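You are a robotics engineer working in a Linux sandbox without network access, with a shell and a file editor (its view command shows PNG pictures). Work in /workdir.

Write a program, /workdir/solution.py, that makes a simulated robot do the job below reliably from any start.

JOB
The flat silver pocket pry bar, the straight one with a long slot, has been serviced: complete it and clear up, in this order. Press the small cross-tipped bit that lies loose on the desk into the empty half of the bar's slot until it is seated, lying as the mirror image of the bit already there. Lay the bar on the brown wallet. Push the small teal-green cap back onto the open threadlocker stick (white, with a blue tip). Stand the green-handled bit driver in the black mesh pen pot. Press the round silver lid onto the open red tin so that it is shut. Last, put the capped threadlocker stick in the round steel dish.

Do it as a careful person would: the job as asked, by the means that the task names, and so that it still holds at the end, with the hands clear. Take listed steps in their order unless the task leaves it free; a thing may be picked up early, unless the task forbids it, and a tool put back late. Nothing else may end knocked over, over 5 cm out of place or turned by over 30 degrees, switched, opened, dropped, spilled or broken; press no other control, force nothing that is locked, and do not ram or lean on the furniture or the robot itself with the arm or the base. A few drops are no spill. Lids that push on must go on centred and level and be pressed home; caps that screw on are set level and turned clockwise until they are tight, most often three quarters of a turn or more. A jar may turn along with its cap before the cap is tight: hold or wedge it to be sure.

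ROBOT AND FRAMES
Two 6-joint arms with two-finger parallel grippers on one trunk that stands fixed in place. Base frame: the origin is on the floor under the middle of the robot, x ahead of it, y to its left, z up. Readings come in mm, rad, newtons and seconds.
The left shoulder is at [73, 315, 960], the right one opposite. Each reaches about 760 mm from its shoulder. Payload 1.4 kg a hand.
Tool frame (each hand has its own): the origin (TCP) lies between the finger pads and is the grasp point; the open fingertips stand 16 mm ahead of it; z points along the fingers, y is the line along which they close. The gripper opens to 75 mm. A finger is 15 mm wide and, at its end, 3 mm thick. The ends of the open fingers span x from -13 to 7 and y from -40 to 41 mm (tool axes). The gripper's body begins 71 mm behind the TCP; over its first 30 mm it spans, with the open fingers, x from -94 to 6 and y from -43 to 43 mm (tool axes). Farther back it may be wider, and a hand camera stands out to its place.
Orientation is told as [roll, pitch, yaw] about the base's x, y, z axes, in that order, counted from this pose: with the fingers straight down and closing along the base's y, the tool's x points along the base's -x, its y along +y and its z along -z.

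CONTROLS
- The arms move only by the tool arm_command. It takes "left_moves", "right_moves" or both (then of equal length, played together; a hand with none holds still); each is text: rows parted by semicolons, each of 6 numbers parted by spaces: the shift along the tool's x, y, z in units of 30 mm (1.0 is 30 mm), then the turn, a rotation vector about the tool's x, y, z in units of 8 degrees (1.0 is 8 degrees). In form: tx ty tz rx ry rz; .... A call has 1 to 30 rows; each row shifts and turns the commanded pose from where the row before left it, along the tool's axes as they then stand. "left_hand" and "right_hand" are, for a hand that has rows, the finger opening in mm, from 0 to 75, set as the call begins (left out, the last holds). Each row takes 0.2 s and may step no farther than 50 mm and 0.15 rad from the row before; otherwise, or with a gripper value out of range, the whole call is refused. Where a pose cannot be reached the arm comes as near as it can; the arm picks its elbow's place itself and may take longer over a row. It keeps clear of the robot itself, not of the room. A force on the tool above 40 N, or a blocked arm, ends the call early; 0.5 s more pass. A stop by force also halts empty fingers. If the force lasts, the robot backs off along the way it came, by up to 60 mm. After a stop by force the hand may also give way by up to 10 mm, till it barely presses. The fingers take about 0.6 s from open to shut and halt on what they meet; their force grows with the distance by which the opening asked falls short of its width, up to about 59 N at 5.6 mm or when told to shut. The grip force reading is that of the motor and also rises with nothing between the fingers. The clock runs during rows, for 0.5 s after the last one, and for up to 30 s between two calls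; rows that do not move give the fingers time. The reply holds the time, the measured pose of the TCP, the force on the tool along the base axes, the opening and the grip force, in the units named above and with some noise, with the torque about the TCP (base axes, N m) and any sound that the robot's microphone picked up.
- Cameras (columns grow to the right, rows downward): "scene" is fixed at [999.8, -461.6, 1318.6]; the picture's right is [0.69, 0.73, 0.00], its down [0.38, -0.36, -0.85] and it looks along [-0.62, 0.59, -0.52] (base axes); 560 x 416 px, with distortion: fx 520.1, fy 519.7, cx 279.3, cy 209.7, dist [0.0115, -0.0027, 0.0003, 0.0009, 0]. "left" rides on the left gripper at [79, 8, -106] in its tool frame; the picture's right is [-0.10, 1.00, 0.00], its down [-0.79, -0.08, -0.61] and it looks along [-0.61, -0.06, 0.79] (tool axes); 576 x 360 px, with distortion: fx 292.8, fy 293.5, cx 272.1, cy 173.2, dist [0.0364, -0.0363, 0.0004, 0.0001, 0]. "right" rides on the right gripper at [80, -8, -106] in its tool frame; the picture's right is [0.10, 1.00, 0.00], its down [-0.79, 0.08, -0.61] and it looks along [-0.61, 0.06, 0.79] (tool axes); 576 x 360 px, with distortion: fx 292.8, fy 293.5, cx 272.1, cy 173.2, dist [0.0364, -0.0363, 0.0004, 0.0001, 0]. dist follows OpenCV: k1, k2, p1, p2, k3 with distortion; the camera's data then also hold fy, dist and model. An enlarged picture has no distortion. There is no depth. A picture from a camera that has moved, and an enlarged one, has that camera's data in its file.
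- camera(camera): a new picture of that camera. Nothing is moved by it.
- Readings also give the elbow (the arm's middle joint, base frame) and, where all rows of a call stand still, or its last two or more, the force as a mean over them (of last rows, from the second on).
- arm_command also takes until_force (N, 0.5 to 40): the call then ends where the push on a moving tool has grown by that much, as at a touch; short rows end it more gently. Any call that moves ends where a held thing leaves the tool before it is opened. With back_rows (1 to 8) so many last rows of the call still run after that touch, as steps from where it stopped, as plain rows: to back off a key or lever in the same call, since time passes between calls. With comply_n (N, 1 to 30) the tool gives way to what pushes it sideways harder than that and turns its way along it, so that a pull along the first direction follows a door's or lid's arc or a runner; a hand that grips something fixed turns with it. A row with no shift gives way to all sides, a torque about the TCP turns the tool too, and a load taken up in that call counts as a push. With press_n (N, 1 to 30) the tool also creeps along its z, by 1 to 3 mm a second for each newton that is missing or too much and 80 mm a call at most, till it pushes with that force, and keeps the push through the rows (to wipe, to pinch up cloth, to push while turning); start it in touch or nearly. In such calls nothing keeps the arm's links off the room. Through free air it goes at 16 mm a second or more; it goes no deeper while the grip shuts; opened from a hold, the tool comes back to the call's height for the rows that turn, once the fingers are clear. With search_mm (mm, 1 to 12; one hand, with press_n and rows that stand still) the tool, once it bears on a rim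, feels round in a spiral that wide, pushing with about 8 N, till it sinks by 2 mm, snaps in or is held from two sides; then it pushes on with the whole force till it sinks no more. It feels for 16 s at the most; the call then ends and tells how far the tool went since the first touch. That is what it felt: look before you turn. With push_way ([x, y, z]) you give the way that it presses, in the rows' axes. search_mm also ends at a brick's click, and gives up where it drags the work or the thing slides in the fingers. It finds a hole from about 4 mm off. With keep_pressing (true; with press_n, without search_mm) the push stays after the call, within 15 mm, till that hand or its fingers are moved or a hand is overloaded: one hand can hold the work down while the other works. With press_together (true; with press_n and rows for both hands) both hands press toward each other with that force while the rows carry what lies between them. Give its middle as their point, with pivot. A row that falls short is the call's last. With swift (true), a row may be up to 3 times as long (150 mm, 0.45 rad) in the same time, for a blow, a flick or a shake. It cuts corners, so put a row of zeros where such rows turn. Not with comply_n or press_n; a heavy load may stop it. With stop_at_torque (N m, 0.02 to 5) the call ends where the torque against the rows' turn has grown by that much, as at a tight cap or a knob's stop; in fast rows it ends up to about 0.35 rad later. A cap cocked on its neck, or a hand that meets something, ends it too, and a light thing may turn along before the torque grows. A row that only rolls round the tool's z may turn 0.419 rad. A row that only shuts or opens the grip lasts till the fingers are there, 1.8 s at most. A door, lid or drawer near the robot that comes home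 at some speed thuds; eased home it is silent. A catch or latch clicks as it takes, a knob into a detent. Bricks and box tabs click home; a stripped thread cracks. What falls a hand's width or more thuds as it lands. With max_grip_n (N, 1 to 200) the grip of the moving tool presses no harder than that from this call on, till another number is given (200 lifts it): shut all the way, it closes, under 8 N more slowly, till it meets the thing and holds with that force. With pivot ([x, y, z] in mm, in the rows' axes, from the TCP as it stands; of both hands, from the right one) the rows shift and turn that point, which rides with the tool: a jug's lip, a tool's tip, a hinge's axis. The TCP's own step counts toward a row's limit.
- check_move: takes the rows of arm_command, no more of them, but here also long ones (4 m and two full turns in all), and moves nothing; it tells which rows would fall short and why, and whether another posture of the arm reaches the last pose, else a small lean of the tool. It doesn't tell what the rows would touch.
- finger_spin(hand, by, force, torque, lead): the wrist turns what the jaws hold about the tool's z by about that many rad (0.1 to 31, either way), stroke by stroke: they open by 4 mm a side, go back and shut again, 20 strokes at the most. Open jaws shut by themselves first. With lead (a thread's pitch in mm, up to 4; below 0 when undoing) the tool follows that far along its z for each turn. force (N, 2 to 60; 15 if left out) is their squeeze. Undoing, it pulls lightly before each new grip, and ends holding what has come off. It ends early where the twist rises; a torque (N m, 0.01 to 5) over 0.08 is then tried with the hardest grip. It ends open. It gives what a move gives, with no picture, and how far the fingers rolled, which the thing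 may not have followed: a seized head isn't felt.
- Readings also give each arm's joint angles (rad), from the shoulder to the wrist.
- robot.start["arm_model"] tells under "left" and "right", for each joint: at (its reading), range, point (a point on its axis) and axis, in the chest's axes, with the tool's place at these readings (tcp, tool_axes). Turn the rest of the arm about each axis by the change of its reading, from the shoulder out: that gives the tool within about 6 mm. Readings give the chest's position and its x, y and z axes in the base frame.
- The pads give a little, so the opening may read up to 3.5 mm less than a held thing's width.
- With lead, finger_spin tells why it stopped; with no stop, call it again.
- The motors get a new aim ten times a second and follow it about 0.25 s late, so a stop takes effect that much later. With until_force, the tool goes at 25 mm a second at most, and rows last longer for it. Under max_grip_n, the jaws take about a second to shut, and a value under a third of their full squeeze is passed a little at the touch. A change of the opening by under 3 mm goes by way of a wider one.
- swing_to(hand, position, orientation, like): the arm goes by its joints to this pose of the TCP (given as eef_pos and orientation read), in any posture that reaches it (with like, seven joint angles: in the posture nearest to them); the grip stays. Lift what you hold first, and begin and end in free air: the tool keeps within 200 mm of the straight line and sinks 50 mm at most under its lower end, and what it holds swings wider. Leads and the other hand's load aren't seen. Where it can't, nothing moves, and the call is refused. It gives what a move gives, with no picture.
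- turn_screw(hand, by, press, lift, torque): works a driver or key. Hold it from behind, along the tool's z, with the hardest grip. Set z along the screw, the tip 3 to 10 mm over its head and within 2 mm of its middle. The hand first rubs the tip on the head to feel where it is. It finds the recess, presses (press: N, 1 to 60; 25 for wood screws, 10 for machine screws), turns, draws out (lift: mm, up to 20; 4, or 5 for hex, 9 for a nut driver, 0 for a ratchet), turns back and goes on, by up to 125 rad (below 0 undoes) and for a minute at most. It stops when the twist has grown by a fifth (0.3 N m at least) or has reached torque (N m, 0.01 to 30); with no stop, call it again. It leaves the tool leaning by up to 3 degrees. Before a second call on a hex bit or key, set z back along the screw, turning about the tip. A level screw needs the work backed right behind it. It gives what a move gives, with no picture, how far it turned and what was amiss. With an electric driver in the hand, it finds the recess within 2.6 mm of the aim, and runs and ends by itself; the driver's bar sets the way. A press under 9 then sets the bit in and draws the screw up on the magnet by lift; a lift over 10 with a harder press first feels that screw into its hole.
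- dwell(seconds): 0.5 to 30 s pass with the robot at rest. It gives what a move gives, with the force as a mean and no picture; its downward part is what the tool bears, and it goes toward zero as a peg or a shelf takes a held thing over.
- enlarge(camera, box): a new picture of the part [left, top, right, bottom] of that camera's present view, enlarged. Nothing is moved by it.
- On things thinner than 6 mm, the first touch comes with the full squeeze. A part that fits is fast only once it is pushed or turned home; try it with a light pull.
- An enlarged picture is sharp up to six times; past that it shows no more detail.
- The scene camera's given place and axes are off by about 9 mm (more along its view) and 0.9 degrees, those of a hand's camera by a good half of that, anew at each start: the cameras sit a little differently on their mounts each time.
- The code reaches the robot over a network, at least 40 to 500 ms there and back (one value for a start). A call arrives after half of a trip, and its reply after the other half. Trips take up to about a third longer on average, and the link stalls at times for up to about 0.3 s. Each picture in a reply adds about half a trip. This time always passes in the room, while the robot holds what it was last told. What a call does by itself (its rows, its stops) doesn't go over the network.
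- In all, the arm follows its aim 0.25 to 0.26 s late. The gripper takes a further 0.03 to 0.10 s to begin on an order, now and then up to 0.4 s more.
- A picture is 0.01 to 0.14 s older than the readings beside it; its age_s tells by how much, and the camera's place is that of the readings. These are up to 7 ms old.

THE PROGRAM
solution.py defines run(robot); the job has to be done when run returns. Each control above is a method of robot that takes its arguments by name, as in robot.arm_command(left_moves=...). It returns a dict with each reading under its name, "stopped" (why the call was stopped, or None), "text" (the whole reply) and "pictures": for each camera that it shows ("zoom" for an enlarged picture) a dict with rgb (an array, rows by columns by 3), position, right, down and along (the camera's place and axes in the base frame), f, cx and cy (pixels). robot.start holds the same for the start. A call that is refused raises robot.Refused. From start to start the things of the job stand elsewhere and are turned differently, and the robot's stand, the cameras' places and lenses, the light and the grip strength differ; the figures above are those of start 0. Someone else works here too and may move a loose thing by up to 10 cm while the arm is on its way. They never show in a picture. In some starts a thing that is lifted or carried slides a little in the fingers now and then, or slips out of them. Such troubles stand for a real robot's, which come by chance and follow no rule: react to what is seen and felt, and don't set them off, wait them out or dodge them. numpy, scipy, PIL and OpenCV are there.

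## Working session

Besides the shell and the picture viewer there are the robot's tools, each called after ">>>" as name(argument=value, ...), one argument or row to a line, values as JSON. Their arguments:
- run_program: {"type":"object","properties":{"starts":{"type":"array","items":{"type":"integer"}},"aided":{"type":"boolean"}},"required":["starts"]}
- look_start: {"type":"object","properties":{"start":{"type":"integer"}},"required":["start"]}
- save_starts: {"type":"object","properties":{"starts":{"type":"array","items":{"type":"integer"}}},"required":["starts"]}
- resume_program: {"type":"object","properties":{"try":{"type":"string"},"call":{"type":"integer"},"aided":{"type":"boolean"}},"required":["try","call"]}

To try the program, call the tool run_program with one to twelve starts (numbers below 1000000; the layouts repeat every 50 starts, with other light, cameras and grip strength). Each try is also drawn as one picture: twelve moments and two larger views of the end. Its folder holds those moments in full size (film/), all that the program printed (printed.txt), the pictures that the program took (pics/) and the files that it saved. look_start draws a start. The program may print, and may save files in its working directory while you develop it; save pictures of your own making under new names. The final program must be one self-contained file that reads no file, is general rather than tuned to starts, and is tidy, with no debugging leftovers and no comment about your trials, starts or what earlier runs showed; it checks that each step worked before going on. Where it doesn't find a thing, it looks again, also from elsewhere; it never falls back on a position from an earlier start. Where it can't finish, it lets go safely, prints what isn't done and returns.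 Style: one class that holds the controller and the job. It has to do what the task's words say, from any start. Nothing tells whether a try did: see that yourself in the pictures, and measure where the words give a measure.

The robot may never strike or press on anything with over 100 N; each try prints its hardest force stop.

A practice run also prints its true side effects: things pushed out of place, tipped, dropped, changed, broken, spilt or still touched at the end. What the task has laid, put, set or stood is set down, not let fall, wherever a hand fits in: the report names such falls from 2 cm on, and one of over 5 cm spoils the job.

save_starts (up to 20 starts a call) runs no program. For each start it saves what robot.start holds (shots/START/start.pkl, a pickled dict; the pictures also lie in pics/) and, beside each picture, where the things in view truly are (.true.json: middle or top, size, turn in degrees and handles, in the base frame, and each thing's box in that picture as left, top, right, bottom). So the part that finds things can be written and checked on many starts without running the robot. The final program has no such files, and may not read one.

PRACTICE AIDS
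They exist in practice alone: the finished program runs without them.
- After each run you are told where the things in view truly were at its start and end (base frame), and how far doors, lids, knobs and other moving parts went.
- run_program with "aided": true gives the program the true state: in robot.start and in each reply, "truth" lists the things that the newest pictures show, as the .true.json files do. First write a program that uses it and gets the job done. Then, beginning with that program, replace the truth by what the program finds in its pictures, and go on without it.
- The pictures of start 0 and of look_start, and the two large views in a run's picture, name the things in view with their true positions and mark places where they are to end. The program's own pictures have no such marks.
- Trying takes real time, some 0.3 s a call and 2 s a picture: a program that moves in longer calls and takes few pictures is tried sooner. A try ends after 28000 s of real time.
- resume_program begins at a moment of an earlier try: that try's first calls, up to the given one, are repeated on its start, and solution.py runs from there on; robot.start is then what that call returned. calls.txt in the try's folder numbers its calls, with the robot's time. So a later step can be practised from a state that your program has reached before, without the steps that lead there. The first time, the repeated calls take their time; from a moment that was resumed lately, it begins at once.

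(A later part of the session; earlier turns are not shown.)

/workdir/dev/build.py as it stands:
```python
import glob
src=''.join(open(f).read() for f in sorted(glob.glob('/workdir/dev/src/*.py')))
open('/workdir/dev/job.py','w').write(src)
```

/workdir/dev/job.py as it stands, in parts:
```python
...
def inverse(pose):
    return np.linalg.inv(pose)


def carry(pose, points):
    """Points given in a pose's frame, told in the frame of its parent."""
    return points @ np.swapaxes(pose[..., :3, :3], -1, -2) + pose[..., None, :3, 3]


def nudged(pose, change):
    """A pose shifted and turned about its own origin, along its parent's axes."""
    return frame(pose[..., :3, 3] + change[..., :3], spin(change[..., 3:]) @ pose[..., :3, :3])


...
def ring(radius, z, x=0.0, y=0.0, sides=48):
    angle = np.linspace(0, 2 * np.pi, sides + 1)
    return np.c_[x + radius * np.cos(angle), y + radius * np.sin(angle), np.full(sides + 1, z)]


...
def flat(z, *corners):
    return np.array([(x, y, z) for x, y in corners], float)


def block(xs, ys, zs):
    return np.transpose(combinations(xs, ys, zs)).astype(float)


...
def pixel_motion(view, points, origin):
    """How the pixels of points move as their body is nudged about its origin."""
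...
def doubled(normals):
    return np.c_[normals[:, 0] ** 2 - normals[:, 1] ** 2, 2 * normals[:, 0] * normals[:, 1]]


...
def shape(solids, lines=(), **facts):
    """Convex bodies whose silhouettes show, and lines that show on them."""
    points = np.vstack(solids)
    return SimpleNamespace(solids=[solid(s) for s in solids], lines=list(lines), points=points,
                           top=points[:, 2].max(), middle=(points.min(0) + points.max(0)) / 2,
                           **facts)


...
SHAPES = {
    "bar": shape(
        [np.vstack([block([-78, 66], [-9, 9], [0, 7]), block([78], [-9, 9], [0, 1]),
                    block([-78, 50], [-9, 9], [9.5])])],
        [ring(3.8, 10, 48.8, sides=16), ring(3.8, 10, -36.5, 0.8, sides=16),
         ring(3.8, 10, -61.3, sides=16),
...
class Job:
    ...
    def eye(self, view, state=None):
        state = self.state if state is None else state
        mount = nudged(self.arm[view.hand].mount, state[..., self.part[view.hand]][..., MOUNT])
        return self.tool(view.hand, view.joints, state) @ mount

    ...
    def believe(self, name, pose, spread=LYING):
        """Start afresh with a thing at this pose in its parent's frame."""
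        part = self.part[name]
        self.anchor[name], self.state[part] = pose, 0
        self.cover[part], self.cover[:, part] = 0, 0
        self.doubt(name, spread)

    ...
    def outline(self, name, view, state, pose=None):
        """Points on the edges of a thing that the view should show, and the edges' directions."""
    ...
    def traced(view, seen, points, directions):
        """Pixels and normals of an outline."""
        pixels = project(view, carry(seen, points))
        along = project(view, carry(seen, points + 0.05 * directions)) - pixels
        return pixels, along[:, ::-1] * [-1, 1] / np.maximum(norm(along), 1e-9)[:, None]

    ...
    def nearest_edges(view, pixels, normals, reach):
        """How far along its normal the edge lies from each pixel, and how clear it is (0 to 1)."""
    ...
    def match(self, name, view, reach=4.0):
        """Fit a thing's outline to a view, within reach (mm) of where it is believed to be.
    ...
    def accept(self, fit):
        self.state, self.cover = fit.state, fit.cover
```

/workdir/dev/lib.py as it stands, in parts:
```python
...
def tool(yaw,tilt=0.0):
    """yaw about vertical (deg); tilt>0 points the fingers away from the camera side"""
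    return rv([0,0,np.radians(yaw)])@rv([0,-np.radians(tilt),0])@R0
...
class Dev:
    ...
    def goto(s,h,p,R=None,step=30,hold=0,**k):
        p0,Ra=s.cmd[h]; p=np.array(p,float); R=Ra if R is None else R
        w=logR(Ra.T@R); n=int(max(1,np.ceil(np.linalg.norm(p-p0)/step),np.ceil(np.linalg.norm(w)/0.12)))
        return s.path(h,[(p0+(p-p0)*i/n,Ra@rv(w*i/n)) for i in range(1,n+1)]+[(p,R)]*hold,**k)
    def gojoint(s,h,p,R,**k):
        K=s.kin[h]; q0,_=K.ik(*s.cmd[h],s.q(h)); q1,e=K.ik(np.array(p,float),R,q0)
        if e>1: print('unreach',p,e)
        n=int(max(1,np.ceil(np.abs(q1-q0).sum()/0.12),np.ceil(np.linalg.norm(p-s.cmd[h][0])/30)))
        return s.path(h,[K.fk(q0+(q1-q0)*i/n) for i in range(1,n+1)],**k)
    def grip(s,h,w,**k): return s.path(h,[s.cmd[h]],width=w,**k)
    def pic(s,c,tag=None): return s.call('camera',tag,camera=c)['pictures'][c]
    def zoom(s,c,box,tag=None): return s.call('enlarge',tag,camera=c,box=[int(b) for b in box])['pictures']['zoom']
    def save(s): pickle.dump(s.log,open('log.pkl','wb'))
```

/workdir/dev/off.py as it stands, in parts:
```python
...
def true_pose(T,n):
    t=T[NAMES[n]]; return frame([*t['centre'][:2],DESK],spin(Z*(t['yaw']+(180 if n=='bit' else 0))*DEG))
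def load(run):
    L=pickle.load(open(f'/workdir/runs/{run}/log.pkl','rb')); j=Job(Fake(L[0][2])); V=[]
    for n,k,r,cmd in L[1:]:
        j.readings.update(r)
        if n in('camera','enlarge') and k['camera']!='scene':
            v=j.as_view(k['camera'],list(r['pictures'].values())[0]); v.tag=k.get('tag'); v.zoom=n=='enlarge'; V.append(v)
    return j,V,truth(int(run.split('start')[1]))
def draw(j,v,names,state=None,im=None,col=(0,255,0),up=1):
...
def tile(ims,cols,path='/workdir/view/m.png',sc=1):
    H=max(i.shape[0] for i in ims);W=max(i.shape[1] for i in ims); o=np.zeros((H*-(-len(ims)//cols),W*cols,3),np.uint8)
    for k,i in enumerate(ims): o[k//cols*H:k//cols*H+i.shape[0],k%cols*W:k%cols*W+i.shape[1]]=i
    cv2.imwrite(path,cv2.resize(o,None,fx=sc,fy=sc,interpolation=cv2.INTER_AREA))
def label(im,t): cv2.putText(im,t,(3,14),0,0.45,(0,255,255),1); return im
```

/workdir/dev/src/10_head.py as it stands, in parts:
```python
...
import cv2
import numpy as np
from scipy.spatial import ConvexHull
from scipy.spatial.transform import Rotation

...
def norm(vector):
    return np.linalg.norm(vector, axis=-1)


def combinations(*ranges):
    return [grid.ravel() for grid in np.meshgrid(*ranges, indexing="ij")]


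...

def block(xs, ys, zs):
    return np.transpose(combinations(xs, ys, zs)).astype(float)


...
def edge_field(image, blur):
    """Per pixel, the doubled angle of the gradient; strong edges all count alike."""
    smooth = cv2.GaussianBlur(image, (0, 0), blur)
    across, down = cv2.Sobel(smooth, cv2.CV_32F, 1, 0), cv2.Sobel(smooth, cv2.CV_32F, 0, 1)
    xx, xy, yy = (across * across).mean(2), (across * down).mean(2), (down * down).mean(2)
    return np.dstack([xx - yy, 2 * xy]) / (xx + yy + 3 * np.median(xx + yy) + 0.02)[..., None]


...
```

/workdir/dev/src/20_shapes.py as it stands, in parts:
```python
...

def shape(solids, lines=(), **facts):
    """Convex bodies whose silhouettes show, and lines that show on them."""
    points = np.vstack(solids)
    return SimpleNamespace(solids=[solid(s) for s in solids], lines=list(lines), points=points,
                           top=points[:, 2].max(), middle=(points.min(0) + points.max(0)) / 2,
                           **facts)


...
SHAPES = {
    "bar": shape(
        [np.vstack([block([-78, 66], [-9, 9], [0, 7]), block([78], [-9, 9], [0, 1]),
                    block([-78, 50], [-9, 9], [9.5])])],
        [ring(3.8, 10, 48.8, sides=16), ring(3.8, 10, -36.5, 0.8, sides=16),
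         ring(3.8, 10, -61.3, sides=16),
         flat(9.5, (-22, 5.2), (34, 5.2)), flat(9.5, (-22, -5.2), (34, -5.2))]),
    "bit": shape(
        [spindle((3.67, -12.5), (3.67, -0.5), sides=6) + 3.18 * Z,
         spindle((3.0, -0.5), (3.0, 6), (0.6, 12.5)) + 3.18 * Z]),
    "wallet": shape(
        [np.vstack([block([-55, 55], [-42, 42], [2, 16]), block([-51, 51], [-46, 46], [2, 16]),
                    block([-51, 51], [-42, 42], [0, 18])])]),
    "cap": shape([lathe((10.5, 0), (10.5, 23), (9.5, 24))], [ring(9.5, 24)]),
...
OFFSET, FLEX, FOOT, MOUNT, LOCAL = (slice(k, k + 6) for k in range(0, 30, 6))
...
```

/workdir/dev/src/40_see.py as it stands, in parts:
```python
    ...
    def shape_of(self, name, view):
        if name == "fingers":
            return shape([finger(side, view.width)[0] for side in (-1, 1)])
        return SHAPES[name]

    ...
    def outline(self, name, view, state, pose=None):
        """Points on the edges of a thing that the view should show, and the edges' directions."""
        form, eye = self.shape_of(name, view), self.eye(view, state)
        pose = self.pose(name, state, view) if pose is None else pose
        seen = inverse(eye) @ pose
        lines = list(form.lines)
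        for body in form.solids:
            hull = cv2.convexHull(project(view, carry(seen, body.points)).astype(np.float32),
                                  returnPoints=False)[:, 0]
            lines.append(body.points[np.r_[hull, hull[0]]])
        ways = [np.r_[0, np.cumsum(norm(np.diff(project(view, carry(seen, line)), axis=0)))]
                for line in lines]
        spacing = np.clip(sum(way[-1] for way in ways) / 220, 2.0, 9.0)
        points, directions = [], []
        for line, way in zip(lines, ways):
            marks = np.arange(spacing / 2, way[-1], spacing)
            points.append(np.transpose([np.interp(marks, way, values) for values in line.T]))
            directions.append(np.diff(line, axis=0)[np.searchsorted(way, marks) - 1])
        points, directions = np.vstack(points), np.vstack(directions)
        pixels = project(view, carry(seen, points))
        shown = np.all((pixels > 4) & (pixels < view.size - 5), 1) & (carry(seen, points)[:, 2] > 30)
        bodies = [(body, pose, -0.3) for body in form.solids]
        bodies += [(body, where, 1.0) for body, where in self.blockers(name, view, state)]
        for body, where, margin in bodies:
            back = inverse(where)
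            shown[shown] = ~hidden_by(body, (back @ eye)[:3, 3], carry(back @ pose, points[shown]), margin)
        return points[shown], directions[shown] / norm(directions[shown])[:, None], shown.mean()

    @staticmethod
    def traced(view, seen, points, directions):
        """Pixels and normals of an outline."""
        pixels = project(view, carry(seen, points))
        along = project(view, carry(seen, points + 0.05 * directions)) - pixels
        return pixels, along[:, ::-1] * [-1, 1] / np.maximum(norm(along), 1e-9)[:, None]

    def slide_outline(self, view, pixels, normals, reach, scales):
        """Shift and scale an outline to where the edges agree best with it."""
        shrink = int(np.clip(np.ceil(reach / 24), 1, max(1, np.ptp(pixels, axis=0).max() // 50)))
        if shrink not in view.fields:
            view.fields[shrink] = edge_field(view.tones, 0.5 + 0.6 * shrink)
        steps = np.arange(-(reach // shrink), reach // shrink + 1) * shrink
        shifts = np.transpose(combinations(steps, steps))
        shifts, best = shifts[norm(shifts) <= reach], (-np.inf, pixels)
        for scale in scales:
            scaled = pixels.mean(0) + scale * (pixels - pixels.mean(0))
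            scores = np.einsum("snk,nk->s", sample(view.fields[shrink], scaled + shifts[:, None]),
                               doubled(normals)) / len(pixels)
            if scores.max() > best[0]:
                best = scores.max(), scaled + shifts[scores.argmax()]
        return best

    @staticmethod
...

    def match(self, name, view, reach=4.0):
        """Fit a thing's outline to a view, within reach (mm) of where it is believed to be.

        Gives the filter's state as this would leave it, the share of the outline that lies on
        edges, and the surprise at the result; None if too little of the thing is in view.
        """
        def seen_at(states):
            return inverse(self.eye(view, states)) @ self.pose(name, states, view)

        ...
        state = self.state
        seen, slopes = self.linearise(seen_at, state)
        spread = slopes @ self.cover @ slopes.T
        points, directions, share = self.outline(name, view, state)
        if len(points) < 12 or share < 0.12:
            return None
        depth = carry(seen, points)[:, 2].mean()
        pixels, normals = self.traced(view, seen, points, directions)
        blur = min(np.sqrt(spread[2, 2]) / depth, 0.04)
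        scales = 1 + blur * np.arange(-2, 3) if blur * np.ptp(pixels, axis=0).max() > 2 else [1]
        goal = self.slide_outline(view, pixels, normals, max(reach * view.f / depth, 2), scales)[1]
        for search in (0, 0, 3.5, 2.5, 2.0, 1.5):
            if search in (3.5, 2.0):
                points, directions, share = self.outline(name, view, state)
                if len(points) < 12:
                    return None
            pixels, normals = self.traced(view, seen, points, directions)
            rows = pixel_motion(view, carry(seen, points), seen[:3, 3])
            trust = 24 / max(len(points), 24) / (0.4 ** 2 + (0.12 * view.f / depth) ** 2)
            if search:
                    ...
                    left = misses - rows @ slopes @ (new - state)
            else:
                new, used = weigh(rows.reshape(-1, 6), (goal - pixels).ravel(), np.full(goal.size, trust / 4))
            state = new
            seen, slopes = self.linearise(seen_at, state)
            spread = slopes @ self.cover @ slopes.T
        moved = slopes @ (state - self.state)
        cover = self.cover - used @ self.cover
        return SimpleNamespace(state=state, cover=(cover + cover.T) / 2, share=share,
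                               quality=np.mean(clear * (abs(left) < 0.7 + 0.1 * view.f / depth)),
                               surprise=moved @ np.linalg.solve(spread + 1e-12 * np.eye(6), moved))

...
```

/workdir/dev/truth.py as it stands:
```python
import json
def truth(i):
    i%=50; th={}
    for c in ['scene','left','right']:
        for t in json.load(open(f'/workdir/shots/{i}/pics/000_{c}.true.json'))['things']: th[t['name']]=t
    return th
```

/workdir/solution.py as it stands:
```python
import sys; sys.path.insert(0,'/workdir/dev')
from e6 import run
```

View /workdir/view/m.png

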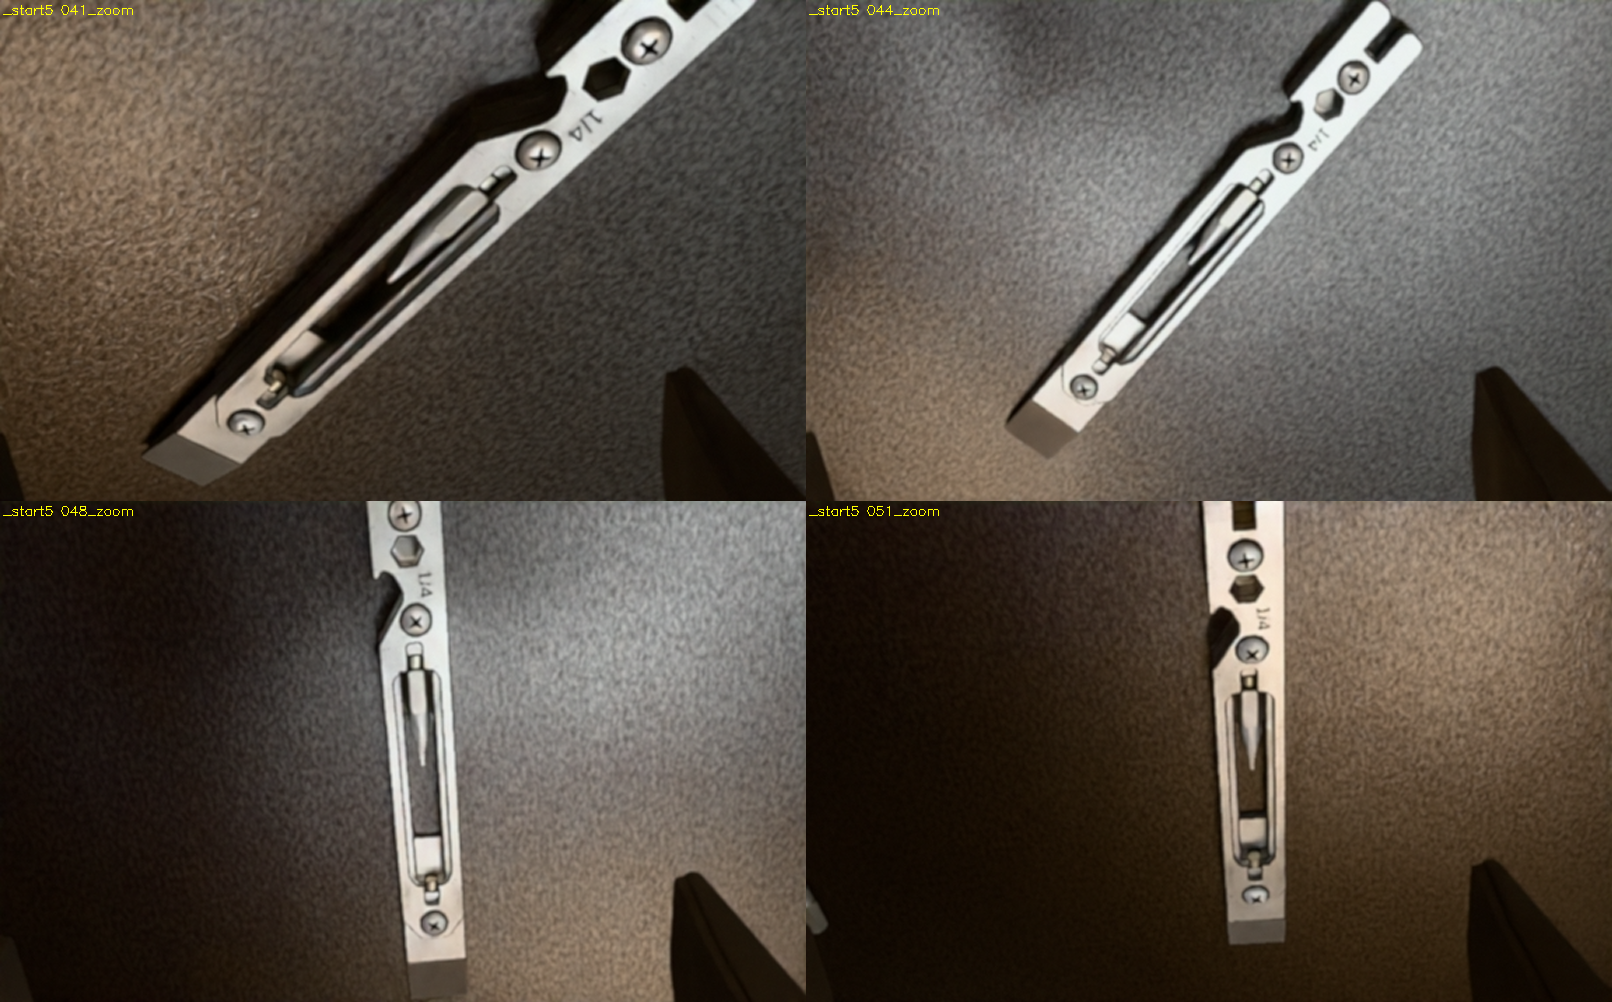

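```bash
cd /workdir/dev; cat > refine.py <<'E'
"""offline: refine shape parameters over views"""
from off import *
from scipy.spatial import cKDTree
def dense(j,name,v,state,pose):
    p,d,s=j.outline(name,v,state,pose)
    seen=inverse(j.eye(v,state))@pose
    return j.traced(v,seen,p,d)+(seen,p)
def refine(name,make,p0,items,prior,rounds=6,reach=(3,2.5,2,2,1.5,1.5),sp=1.0):
    """items: list of [job,view,state,pose]; prior: 6 spreads of the pose nudge per view"""
    keys=list(p0); p=np.array([p0[k] for k in keys],float); ch=[np.zeros(6) for _ in items]
    def setp(p): SHAPES[name]=make(SimpleNamespace(**dict(zip(keys,p))))
    for it in range(rounds):
        setp(p); E=[]
        for (j,v,st,pose),c in zip(items,ch):
            px,n,seen,pts=dense(j,name,v,st,nudged(pose,c))
            m,cl=j.nearest_edges(v,px,n,reach[min(it,len(reach)-1)])
            E.append((px+m[:,None]*n,n,m,cl,seen,pts))
        N=len(p)+6*len(items); A=[];b=[];rms=[]
        Jp=[np.zeros((len(e[0]),len(p))) for e in E]
        for k in range(len(p)):
            q=p.copy(); q[k]+=0.05; setp(q)
            for i,((j,v,st,pose),c) in enumerate(zip(items,ch)):
                px2,n2,_,_=dense(j,name,v,st,nudged(pose,c)); e,n,m,cl,seen,pts=E[i]; px=e-m[:,None]*n
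                dd,ii=cKDTree(np.c_[px2,8*doubled(n2)]).query(np.c_[px,8*doubled(n)])
                sg=np.sign((n2[ii]*n).sum(1)); g=((px2[ii]-px)*n2[ii]).sum(1)*sg
                setp(p); 
                Jp[i][:,k]=np.where((dd<5)&(abs(g)<0.12*v.f/seen[2,3]),g/0.05,0)
                setp(q)
        setp(p)
        for i,((j,v,st,pose),c) in enumerate(zip(items,ch)):
            e,n,m,cl,seen,pts=E[i]; R=inverse(j.eye(v,st))[:3,:3]
            rows=np.einsum('nk,nkj->nj',n,pixel_motion(v,carry(seen,pts),seen[:3,3]))@np.kron(np.eye(2),R)
            w=np.sqrt(cl/(1+(m/1.0)**2)**2)/0.7
            a=np.zeros((len(m),N)); a[:,:len(p)]=Jp[i]; a[:,len(p)+6*i:len(p)+6*i+6]=rows
            A.append(a*w[:,None]); b.append(m*w); rms.append(np.mean(cl*(abs(m)<1)))
            a=np.zeros((6,N)); a[:,len(p)+6*i:len(p)+6*i+6]=np.diag(1/prior); A.append(a); b.append(-c/prior)
        a=np.zeros((len(p),N)); a[:,:len(p)]=np.eye(len(p))/sp; A.append(a); b.append((np.array([p0[k] for k in keys])-p)/sp)
        x=np.linalg.lstsq(np.vstack(A),np.concatenate(b),rcond=None)[0]
        p=p+x[:len(p)]; ch=[c+x[len(p)+6*i:len(p)+6*i+6] for i,c in enumerate(ch)]
    setp(p); print(name,{k:round(float(x),2) for k,x in zip(keys,p)},np.round(rms,2))
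    return [nudged(it[3],c) for it,c in zip(items,ch)]
def show(j,name,v,st,pose,up=1):
    im=cv2.resize(v.rgb[:,:,::-1].copy(),None,fx=up,fy=up,interpolation=cv2.INTER_CUBIC)
    for a in (dense(j,name,v,st,pose)[0]+0.5)*up-0.5: cv2.circle(im,(int(a[0]*16),int(a[1]*16)),12,(0,255,0),-1,cv2.LINE_AA,4)
    return im
E
cat > t3.py <<'E'
from refine import *
def mirror(z,*c): return [flat(z,*c),flat(z,*[(x,-y) for x,y in c])]
def bar(p):
    return shape([np.vstack([block([-78,p.bev],[-p.w,p.w],[0,7]),block([78],[-p.w,p.w],[0,0.8]),block([-78,47.5],[-p.w,p.w],[9.5])])],
      [ring(p.sr,10,48.8,sides=16),ring(p.sr,10,-36.5,p.sv,sides=16),ring(p.sr,10,-61.3,sides=16),ring(p.hr,9.5,p.hu,sides=6)[:,:],
       flat(7,(p.bev,-9),(p.bev,9)),
       *mirror(9.5,(p.n0,0),(p.n0,p.nw),(p.w0,p.nw),(p.w0,4),(p.w0+2.3,p.ww),(p.w1-2.3,p.ww),(p.w1,4),(p.w1,p.nw),(p.n1,p.nw),(p.n1,0)),
       *mirror(9.5,(-78,p.fw),(p.fu,p.fw),(p.fu,0)),
       flat(9.5,(-30.5,-9),(-42,-3),(-46,-3),(-48,-6))])
p0=dict(w=8.8,bev=64,sr=4,sv=.8,hr=4,hu=-53,n0=-30.5,n1=43.5,nw=2.1,w0=-24,w1=37,ww=6.1,fw=2.7,fu=-67)
SHAPES['bar']=bar(SimpleNamespace(**p0))
j,V,T=load('004_start5')
for n in ['bar']: j.believe(n,true_pose(T,n),np.r_[.3,.3,.1,.003,.003,.006])
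ims=[];items=[]
for v in V:
    if v.tag.startswith('bar'):
        n='bar'; f=j.match(n,v,8 if v.zoom else 25)
        print(v.tag,'%.2f %.2f %.1f'%(f.quality,f.share,f.surprise))
        if v.zoom: ims.append(label(draw(j,v,[n],f.state),'%s q%.2f s%.0f'%(n,f.quality,f.surprise))); items.append([j,v,f.state,j.pose(n,f.state)])
        if f.quality>.3 and f.surprise<30: j.accept(f)
tile(ims,3,sc=0.9)
E
python t3.py
```

```text
bar -45 -20 0.34 0.72 0.4
bar 0.25 0.44 2.8
bar 45 0 0.25 1.00 2.4
bar 0.28 0.77 1.8
bar 0 0 0.28 0.86 8.2
bar 0.32 0.65 3.6
bar -45 0 0.44 0.71 4.3
bar 0.48 0.48 1.0
bar 90 0 0.33 0.84 1.3
bar 0.27 0.68 0.0
bar -90 0 0.43 0.78 9.1
bar 0.68 0.60 3.9
bar 0 20 0.24 1.00 12.3
bar 0.25 0.89 13.2
bar 0 0 0.26 1.00 8.1
bar 0.29 0.98 18.6
bar -45 0 0.36 1.00 13.2
bar 0.31 0.84 7.4
bar -45 20 0.38 1.00 6.8
bar 0.52 0.90 8.9
```

View /workdir/view/m.png

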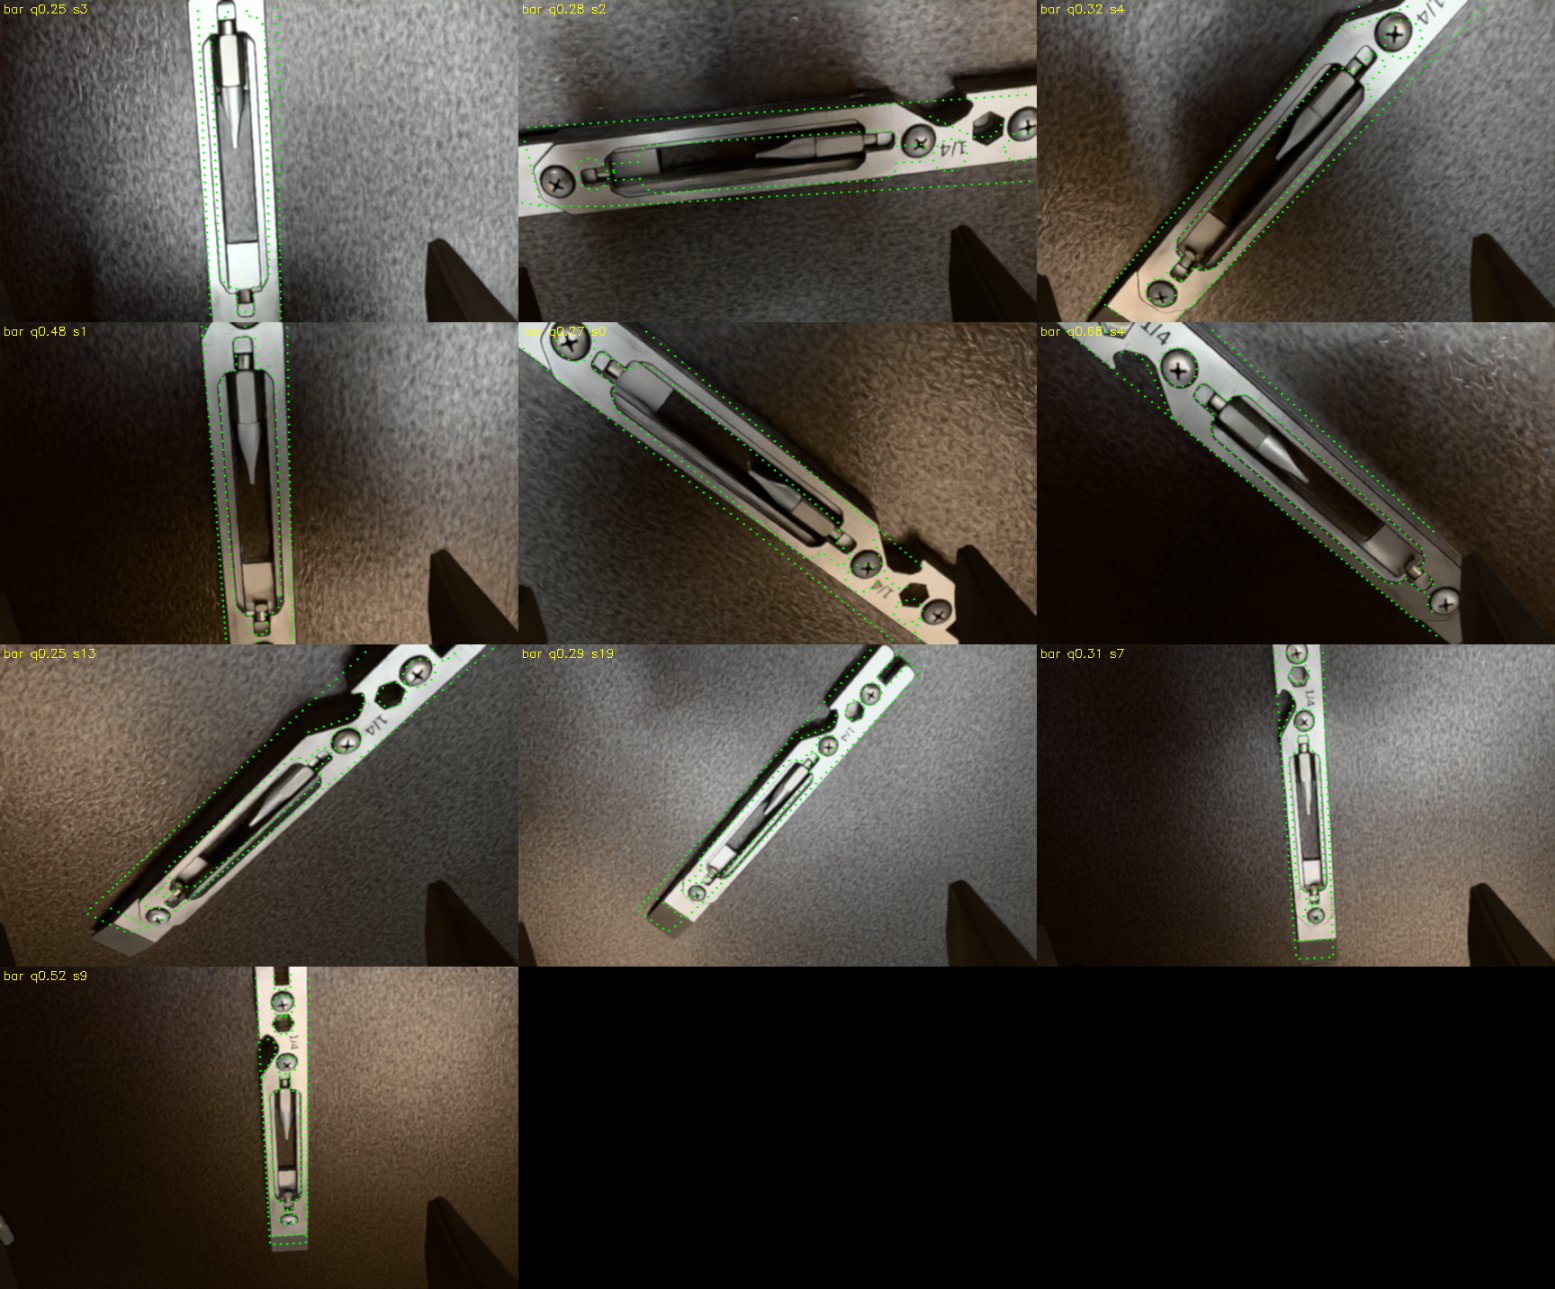

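```bash
cd /workdir/dev; python - <<'E'
import re
s=open('src/40_see.py').read()
a=s.index('    def slide_outline'); b=s.index('    @staticmethod\n    def nearest_edges')
s=s[:a]+'''    @staticmethod
    def slide_outline(view, pixels, normals, motions, reach, shrink):
        """Shift an outline, and turn and stretch it by its likely motions, onto the edges."""
        if shrink not in view.fields:
            small = cv2.resize(view.tones, None, fx=1 / shrink, fy=1 / shrink, interpolation=cv2.INTER_AREA)
            view.fields[shrink] = edge_field(small, 0.9)
        reach, pad = int(np.ceil(reach / shrink)), int(np.ceil(reach / shrink)) + 1
        field = np.pad(view.fields[shrink].transpose(2, 0, 1), ((0, 0), (pad, pad), (pad, pad)))
        windows = sliding_window_view(field, (2 * reach + 1,) * 2, (1, 2))
        bends, sizes, _ = np.linalg.svd((motions - motions.mean(0)).reshape(-1, 6), full_matrices=False)
        bends = (bends * sizes).T[:2].reshape(2, -1, 2)
        counts = np.minimum(1.3 * norm(bends).max(1) / shrink, [14, 4]).astype(int)
        wanted, best = doubled(normals).T.astype(np.float32).ravel() / len(pixels), (-np.inf, pixels)
        for amounts in zip(*combinations(*(np.arange(-n, n + 1) * 2.5 / (n + 0.5) for n in counts))):
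            bent = pixels + np.tensordot(amounts, bends, 1)
            column, row = np.clip(np.round((bent + 0.5) / shrink + 0.5), 0, np.array(windows.shape[2:0:-1]) - 1).T
            scores = wanted @ windows[:, row.astype(int), column.astype(int)].reshape(len(wanted), -1)
            score = scores.max() - 0.003 * np.dot(amounts, amounts)
            if score > best[0]:
                best = score, bent + shrink * (np.array(divmod(scores.argmax(), 2 * reach + 1))[::-1] - reach)
        return best

'''+s[b:]
s=s.replace('''        blur = min(np.sqrt(spread[2, 2]) / depth, 0.04)
        scales = 1 + blur * np.arange(-2, 3) if blur * np.ptp(pixels, axis=0).max() > 2 else [1]
        goal = self.slide_outline(view, pixels, normals, max(reach * view.f / depth, 2), scales)[1]
''','''        motions = pixel_motion(view, carry(seen, points), seen[:3, 3]) @ np.linalg.cholesky(
            spread + 1e-12 * np.eye(6))
        reach = min(reach * view.f / depth + 2.5 * norm(motions.mean(0)).max(), 30 * view.f / depth)
        shrink = max(round(self.shape_of(name, view).grain * view.f / depth), int(reach / 45) + 1)
        score, goal = self.slide_outline(view, pixels, normals, motions, reach, shrink)
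''')
s=s.replace("share=share,\n","share=share, score=score,\n").replace("reach=4.0","reach=2.0")
s=s.replace("for body in form.solids:\n            hull","for body in form.solids if form.silhouette else ():\n            hull")
open('src/40_see.py','w').write(s)
s=open('src/10_head.py').read()
s=s.replace("import numpy as np\n","import numpy as np\nfrom numpy.lib.stride_tricks import sliding_window_view\n")
open('src/10_head.py','w').write(s)
s=open('src/20_shapes.py').read()
s=s.replace("def shape(solids, lines=(), **facts):","def shape(solids, lines=(), grain=0.5, silhouette=True):").replace("**facts)","grain=grain, silhouette=silhouette)")
open('src/20_shapes.py','w').write(s)
E
cat > t3.py <<'E'
from refine import *
import time
def mirror(z,*c): return [flat(z,*c),flat(z,*[(x,-y) for x,y in c])]
def bar(p):
    return shape([np.vstack([block([-78,p.bev],[-9,9],[0,7]),block([78],[-9,9],[0,0.8]),block([-78,47.5],[-9,9],[9.5])])],
      [ring(p.sr,p.sz,48.8,sides=16),ring(p.sr,p.sz,-36.5,p.sv,sides=16),ring(p.sr,p.sz,-61.3,sides=16),ring(p.hr,9.5,p.hu,sides=6)[:,:],
       flat(7.2,(53,-p.w2),(p.bev,-p.w2),(p.bev,p.w2),(53,p.w2)),
       *mirror(9.5,(p.n0,0),(p.n0,p.nw),(p.w0,p.nw),(p.w0,4),(p.w0+2.3,p.ww),(p.w1-2.3,p.ww),(p.w1,4),(p.w1,p.nw),(p.n1,p.nw),(p.n1,0)),
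       *mirror(9.5,(p.end,p.w),(p.end,p.fw),(p.fu,p.fw),(p.fu,0)),
       flat(9.5,(p.end,p.w),(47,p.w)),flat(9.5,(p.end,-p.w),(p.o2,-p.w)),
       flat(9.5,(47,-p.w),(p.o0,-p.w),(p.o1,-3))],silhouette=False)
p0=dict(w=8.8,w2=8.8,bev=64,sr=4,sz=10,sv=.8,hr=4,hu=-53,n0=-30.5,n1=43.5,nw=2.1,w0=-24,w1=37,ww=6.1,fw=2.7,fu=-67,end=-77.5,o0=-30.5,o1=-42,o2=-48)
SHAPES['bar']=bar(SimpleNamespace(**p0))
j,V,T=load('004_start5')
for n in ['bar']: j.believe(n,true_pose(T,n),np.r_[.3,.3,.1,.003,.003,.006])
ims=[];items=[]
for v in V:
    if v.tag.startswith('bar'):
        t=time.time(); n='bar'; f=j.match(n,v)
        print(v.tag,'%.2f %.2f %.2f %.1f  %.2fs'%(f.score,f.quality,f.share,f.surprise,time.time()-t))
        if v.zoom: ims.append(label(draw(j,v,[n],f.state),'%s q%.2f s%.0f'%(n,f.quality,f.surprise))); items.append([j,v,f.state,j.pose(n,f.state)])
        if f.quality>.3 and f.surprise<30: j.accept(f)
P=refine('bar',bar,p0,items,np.r_[2,2,3,.01,.01,.02])
ims=[show(j,'bar',it[1],it[2],p) for it,p in zip(items,P)]
tile(ims,3,sc=0.9)
E
python t3.py
```

```text
bar -45 -20 0.67 0.59 0.72 1.3  0.29s
bar 0.73 0.84 0.51 1.4  0.05s
bar 45 0 0.80 0.47 0.99 5.6  0.18s
bar 0.80 0.71 0.81 3.7  0.06s
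bar 0 0 0.80 0.58 0.83 0.7  0.07s
bar 0.75 0.86 0.67 0.1  0.06s
bar -45 0 0.71 0.62 0.70 2.6  0.08s
bar 0.80 0.88 0.52 2.7  0.05s
bar 90 0 0.81 0.51 0.90 1.6  0.06s
bar 0.75 0.81 0.78 1.7  0.05s
bar -90 0 0.77 0.56 0.88 1.0  0.08s
bar 0.71 0.74 0.67 1.6  0.05s
bar 0 20 0.78 0.47 0.99 3.2  0.08s
bar 0.86 0.76 0.89 4.7  0.05s
bar 0 0 0.74 0.34 0.99 1.2  0.08s
bar 0.78 0.62 0.98 36.6  0.08s
bar -45 0 0.68 0.59 1.00 6.1  0.08s
bar 0.77 0.72 0.84 4.4  0.07s
bar -45 20 0.74 0.59 1.00 0.3  0.10s
bar 0.82 0.70 0.93 5.0  0.07s
bar {'w': 8.77, 'w2': 8.79, 'bev': 62.72, 'sr': 4.09, 'sz': 9.82, 'sv': 0.92, 'hr': 4.04, 'hu': -52.9, 'n0': -30.95, 'n1': 43.23, 'nw': 2.2, 'w0': -24.03, 'w1': 36.64, 'ww': 6.31, 'fw': 2.45, 'fu': -67.36, 'end': -77.67, 'o0': -30.55, 'o1': -40.33, 'o2': -48.0} [0.96 0.85 0.9  0.95 0.87 0.75 0.79 0.78 0.67 0.85]
```

View /workdir/view/m.png

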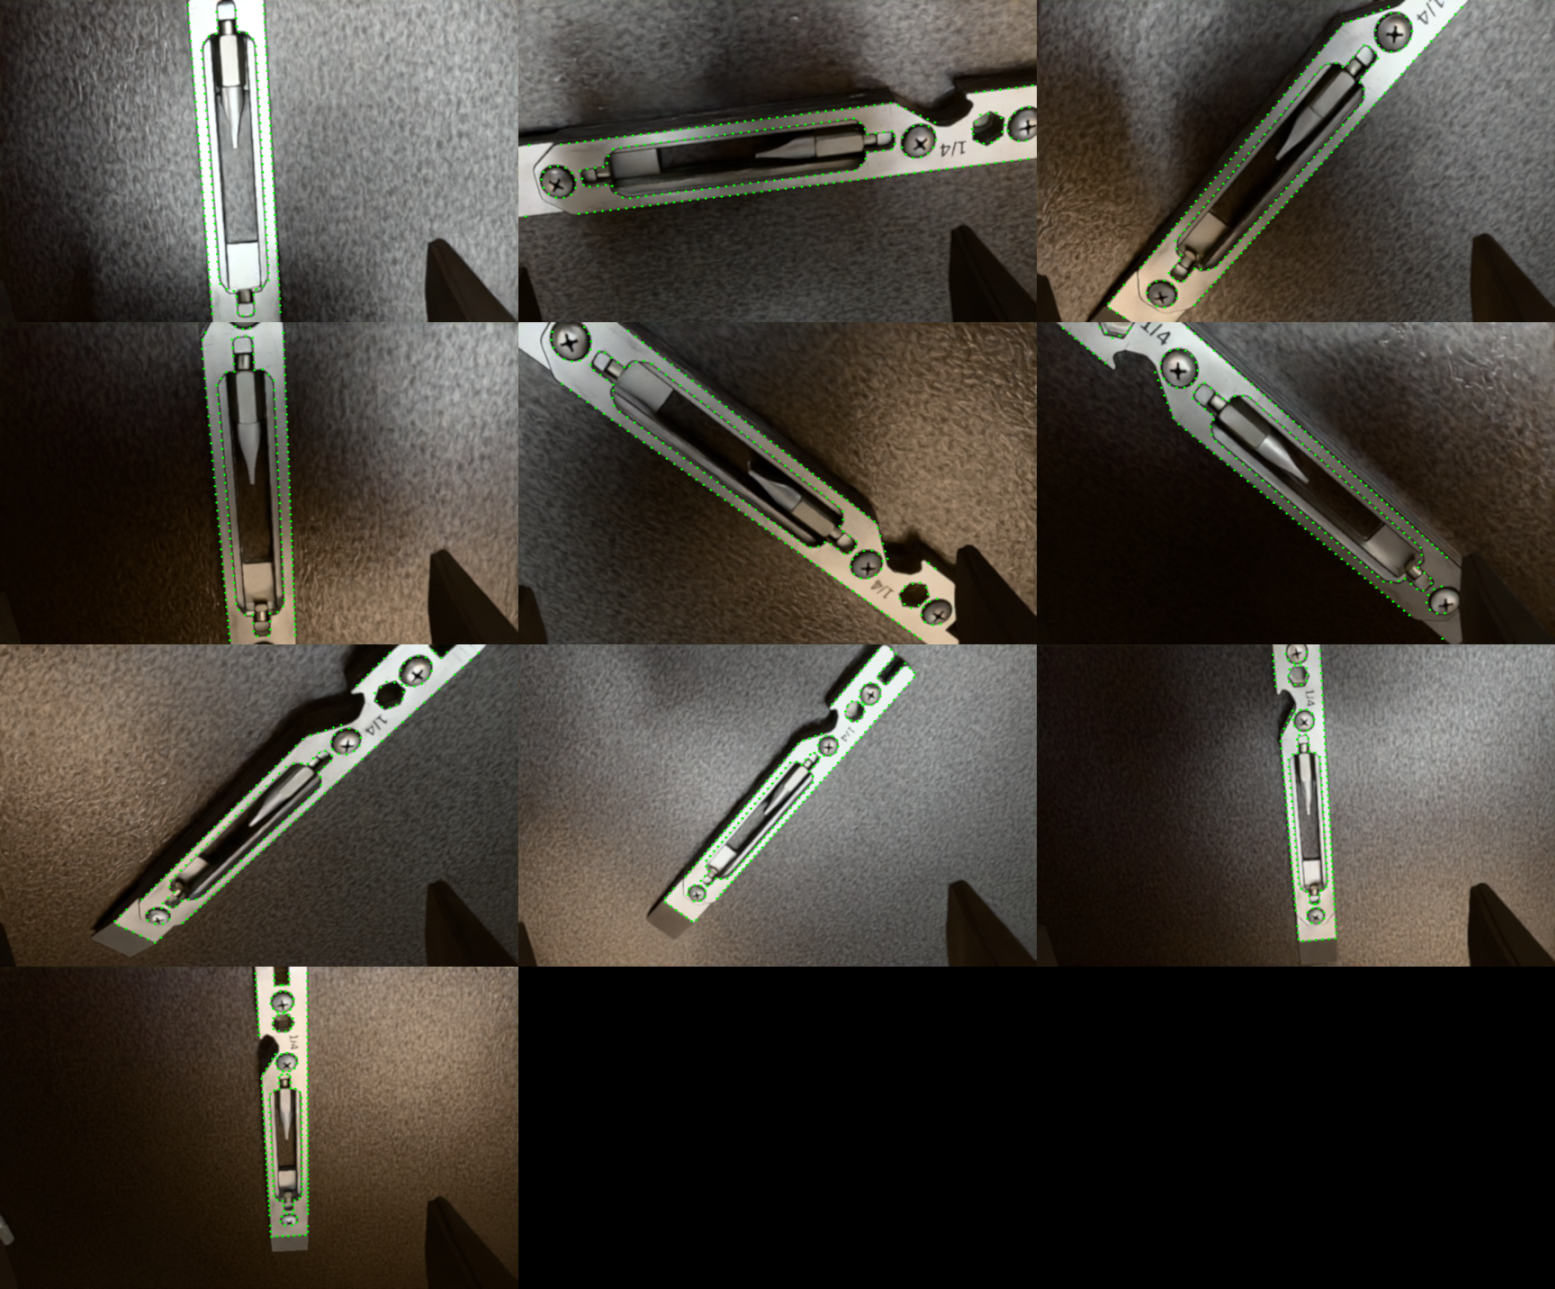

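```bash
cd /workdir/dev; python - <<'E'
s=open('src/20_shapes.py').read()
a=s.index('    "bar": shape('); b=s.index('    "bit": shape(')
s=s[:a]+'''    "bar": shape(
        [np.vstack([block([-78, 63], [-9, 9], [0, 7]), block([78], [-9, 9], [0, 0.8]),
                    block([-78, 47.5], [-9, 9], [9.5])])],
        [ring(4.1, 9.8, 48.8, sides=16), ring(4.1, 9.8, -36.5, 0.9, sides=16),
         ring(4.1, 9.8, -61.3, sides=16), ring(4, 9.5, -52.9, sides=6),
         *both_sides(7.2, (53, 8.8), (62.7, 8.8), (62.7, 0)),
         *both_sides(9.5, (-30.9, 0), (-30.9, 2.2), (-24, 2.2), (-24, 4), (-21.7, 6.3), (34.3, 6.3),
                     (36.6, 4), (36.6, 2.2), (43.3, 2.2), (43.3, 0)),
         *both_sides(9.5, (-48, 8.8), (-77.7, 8.8), (-77.7, 2.5), (-67.4, 2.5), (-67.4, 0)),
         flat(9.5, (-48, 8.8), (47, 8.8)), flat(9.5, (47, -8.8), (-30.5, -8.8), (-40.3, -3))],
        silhouette=False),
'''+s[b:]
open('src/20_shapes.py','w').write(s)
s=open('src/10_head.py').read()
s=s.replace('''def block(xs''','''def both_sides(z, *corners):
    return flat(z, *corners), flat(z, *corners) * [1, -1, 1]


def block(xs''')
open('src/10_head.py','w').write(s)
E
cat > t4.py <<'E'
from refine import *
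j,V,T=load('004_start5')
ims=[]
for v in V[:8]+V[9:10]:
    f=j.match('fingers',v)
    print(v.tag,v.width,'%.2f %.2f %.2f %.1f'%(f.score,f.quality,f.share,f.surprise),f.state[j.part['left']][MOUNT])
    v.rgb=(255*(v.rgb/255)**.55).astype(np.uint8)
    ims.append(label(draw(j,v,['fingers'],f.state),'q%.2f s%.0f'%(f.quality,f.surprise)))
tile(ims,3,sc=0.95)
E
python t4.py
```

```text
w40 40.4 0.94 0.89 0.54 2.5 [-6.32  0.46  0.92 -0.    0.   -0.01]
w20 19.9 0.92 0.81 0.43 4.7 [-8.32  0.71  5.16  0.    0.   -0.01]
w20 19.9 0.81 0.52 0.28 1.4 [-5.56  0.89  1.41 -0.   -0.   -0.  ]
w8 8.0 0.88 0.82 0.41 9.2 [-10.15  -0.36   7.32  -0.     0.    -0.01]
w8 8.0 0.63 0.55 0.29 1.5 [-5.74  0.78  0.85 -0.   -0.   -0.  ]
w0 0.0 0.70 0.56 0.25 0.9 [-3.91  1.08 -1.72 -0.    0.   -0.  ]
w0 0.0 0.41 0.62 0.23 0.8 [-3.69  1.22 -2.04 -0.   -0.   -0.  ]
w75 74.6 0.86 0.75 0.58 2.9 [-7.05  0.73  1.28 -0.01  0.    0.  ]
bar 74.6 0.79 0.87 0.19 2.0 [-6.33  0.52  0.02 -0.01  0.    0.  ]
```

View /workdir/view/m.png

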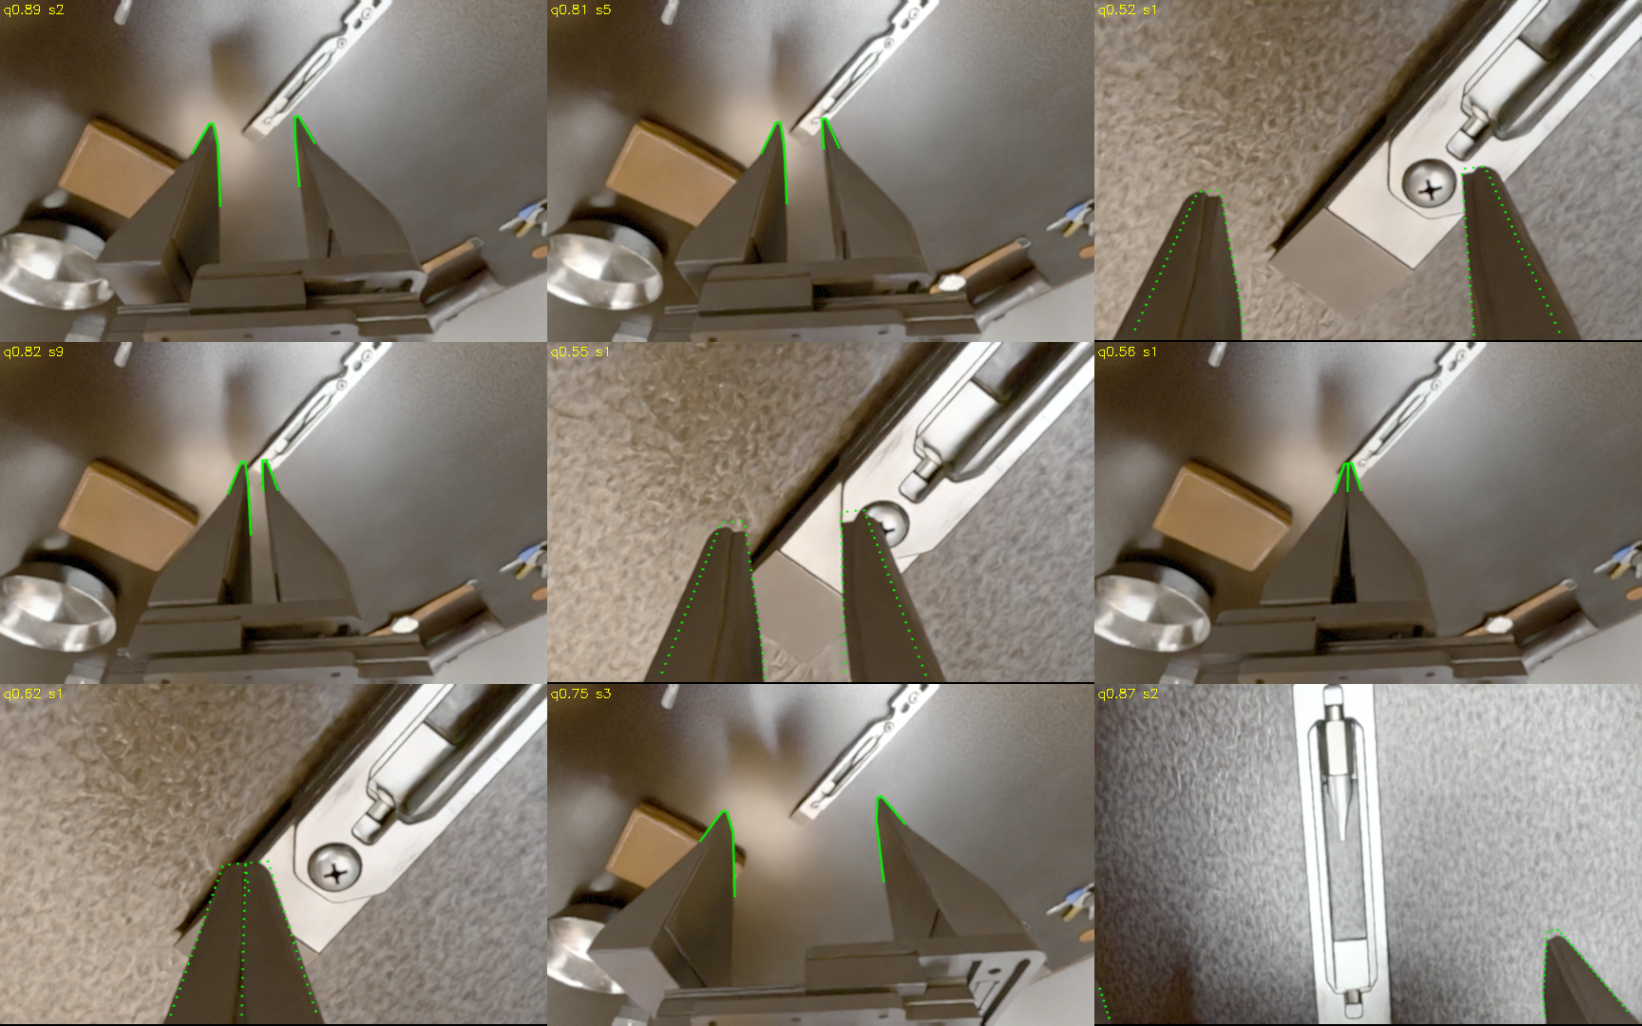

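```bash
cd /workdir/dev; cat > e7.py <<'E'
from lib import *
def run(robot):
    d=Dev(robot); h='left'
    try:
        T=d.T; W=np.array(T['wallet']['centre']); b=d.kin[h].pt[0]
        d.goto(h,d.cmd[h][0]+[-30,0,70])
        yaw=np.degrees(np.arctan2(W[1]-b[1],W[0]-b[0])); R=tool(yaw,-8)
        p=W+[0,0,60]+R@[45,0,0]
        d.gojoint(h,p+[0,0,80],R); d.goto(h,p,R,hold=2)
        d.pic(h,'f'); d.zoom(h,[150,100,246,160],'f'); d.zoom(h,[300,85,396,145],'f')
        for w in (75,50,25,8,0):
            d.grip(h,w); d.grip(h,w); d.zoom(h,[176,85,368,205],'f')
            if w in (25,8): d.zoom(h,[224,95,320,155],'f')
        d.pic(h,'f')
    finally: d.save()
E
echo "import sys; sys.path.insert(0,'/workdir/dev')
from e7 import run" > ../solution.py; python -c "
from truth import truth
for i in range(12): print(i,truth(i)['wallet']['centre'])"
```

```text
0 [559.0, 301.0, 769.0]
1 [540.0, 106.0, 769.0]
2 [487.0, 106.0, 769.0]
3 [536.0, 168.0, 769.0]
4 [564.0, 233.0, 769.0]
5 [491.0, 156.0, 769.0]
6 [524.0, 115.0, 769.0]
7 [531.0, 51.0, 769.0]
8 [535.0, 121.0, 769.0]
9 [610.0, 153.0, 769.0]
10 [451.0, 185.0, 769.0]
11 [618.0, 293.0, 769.0]
```

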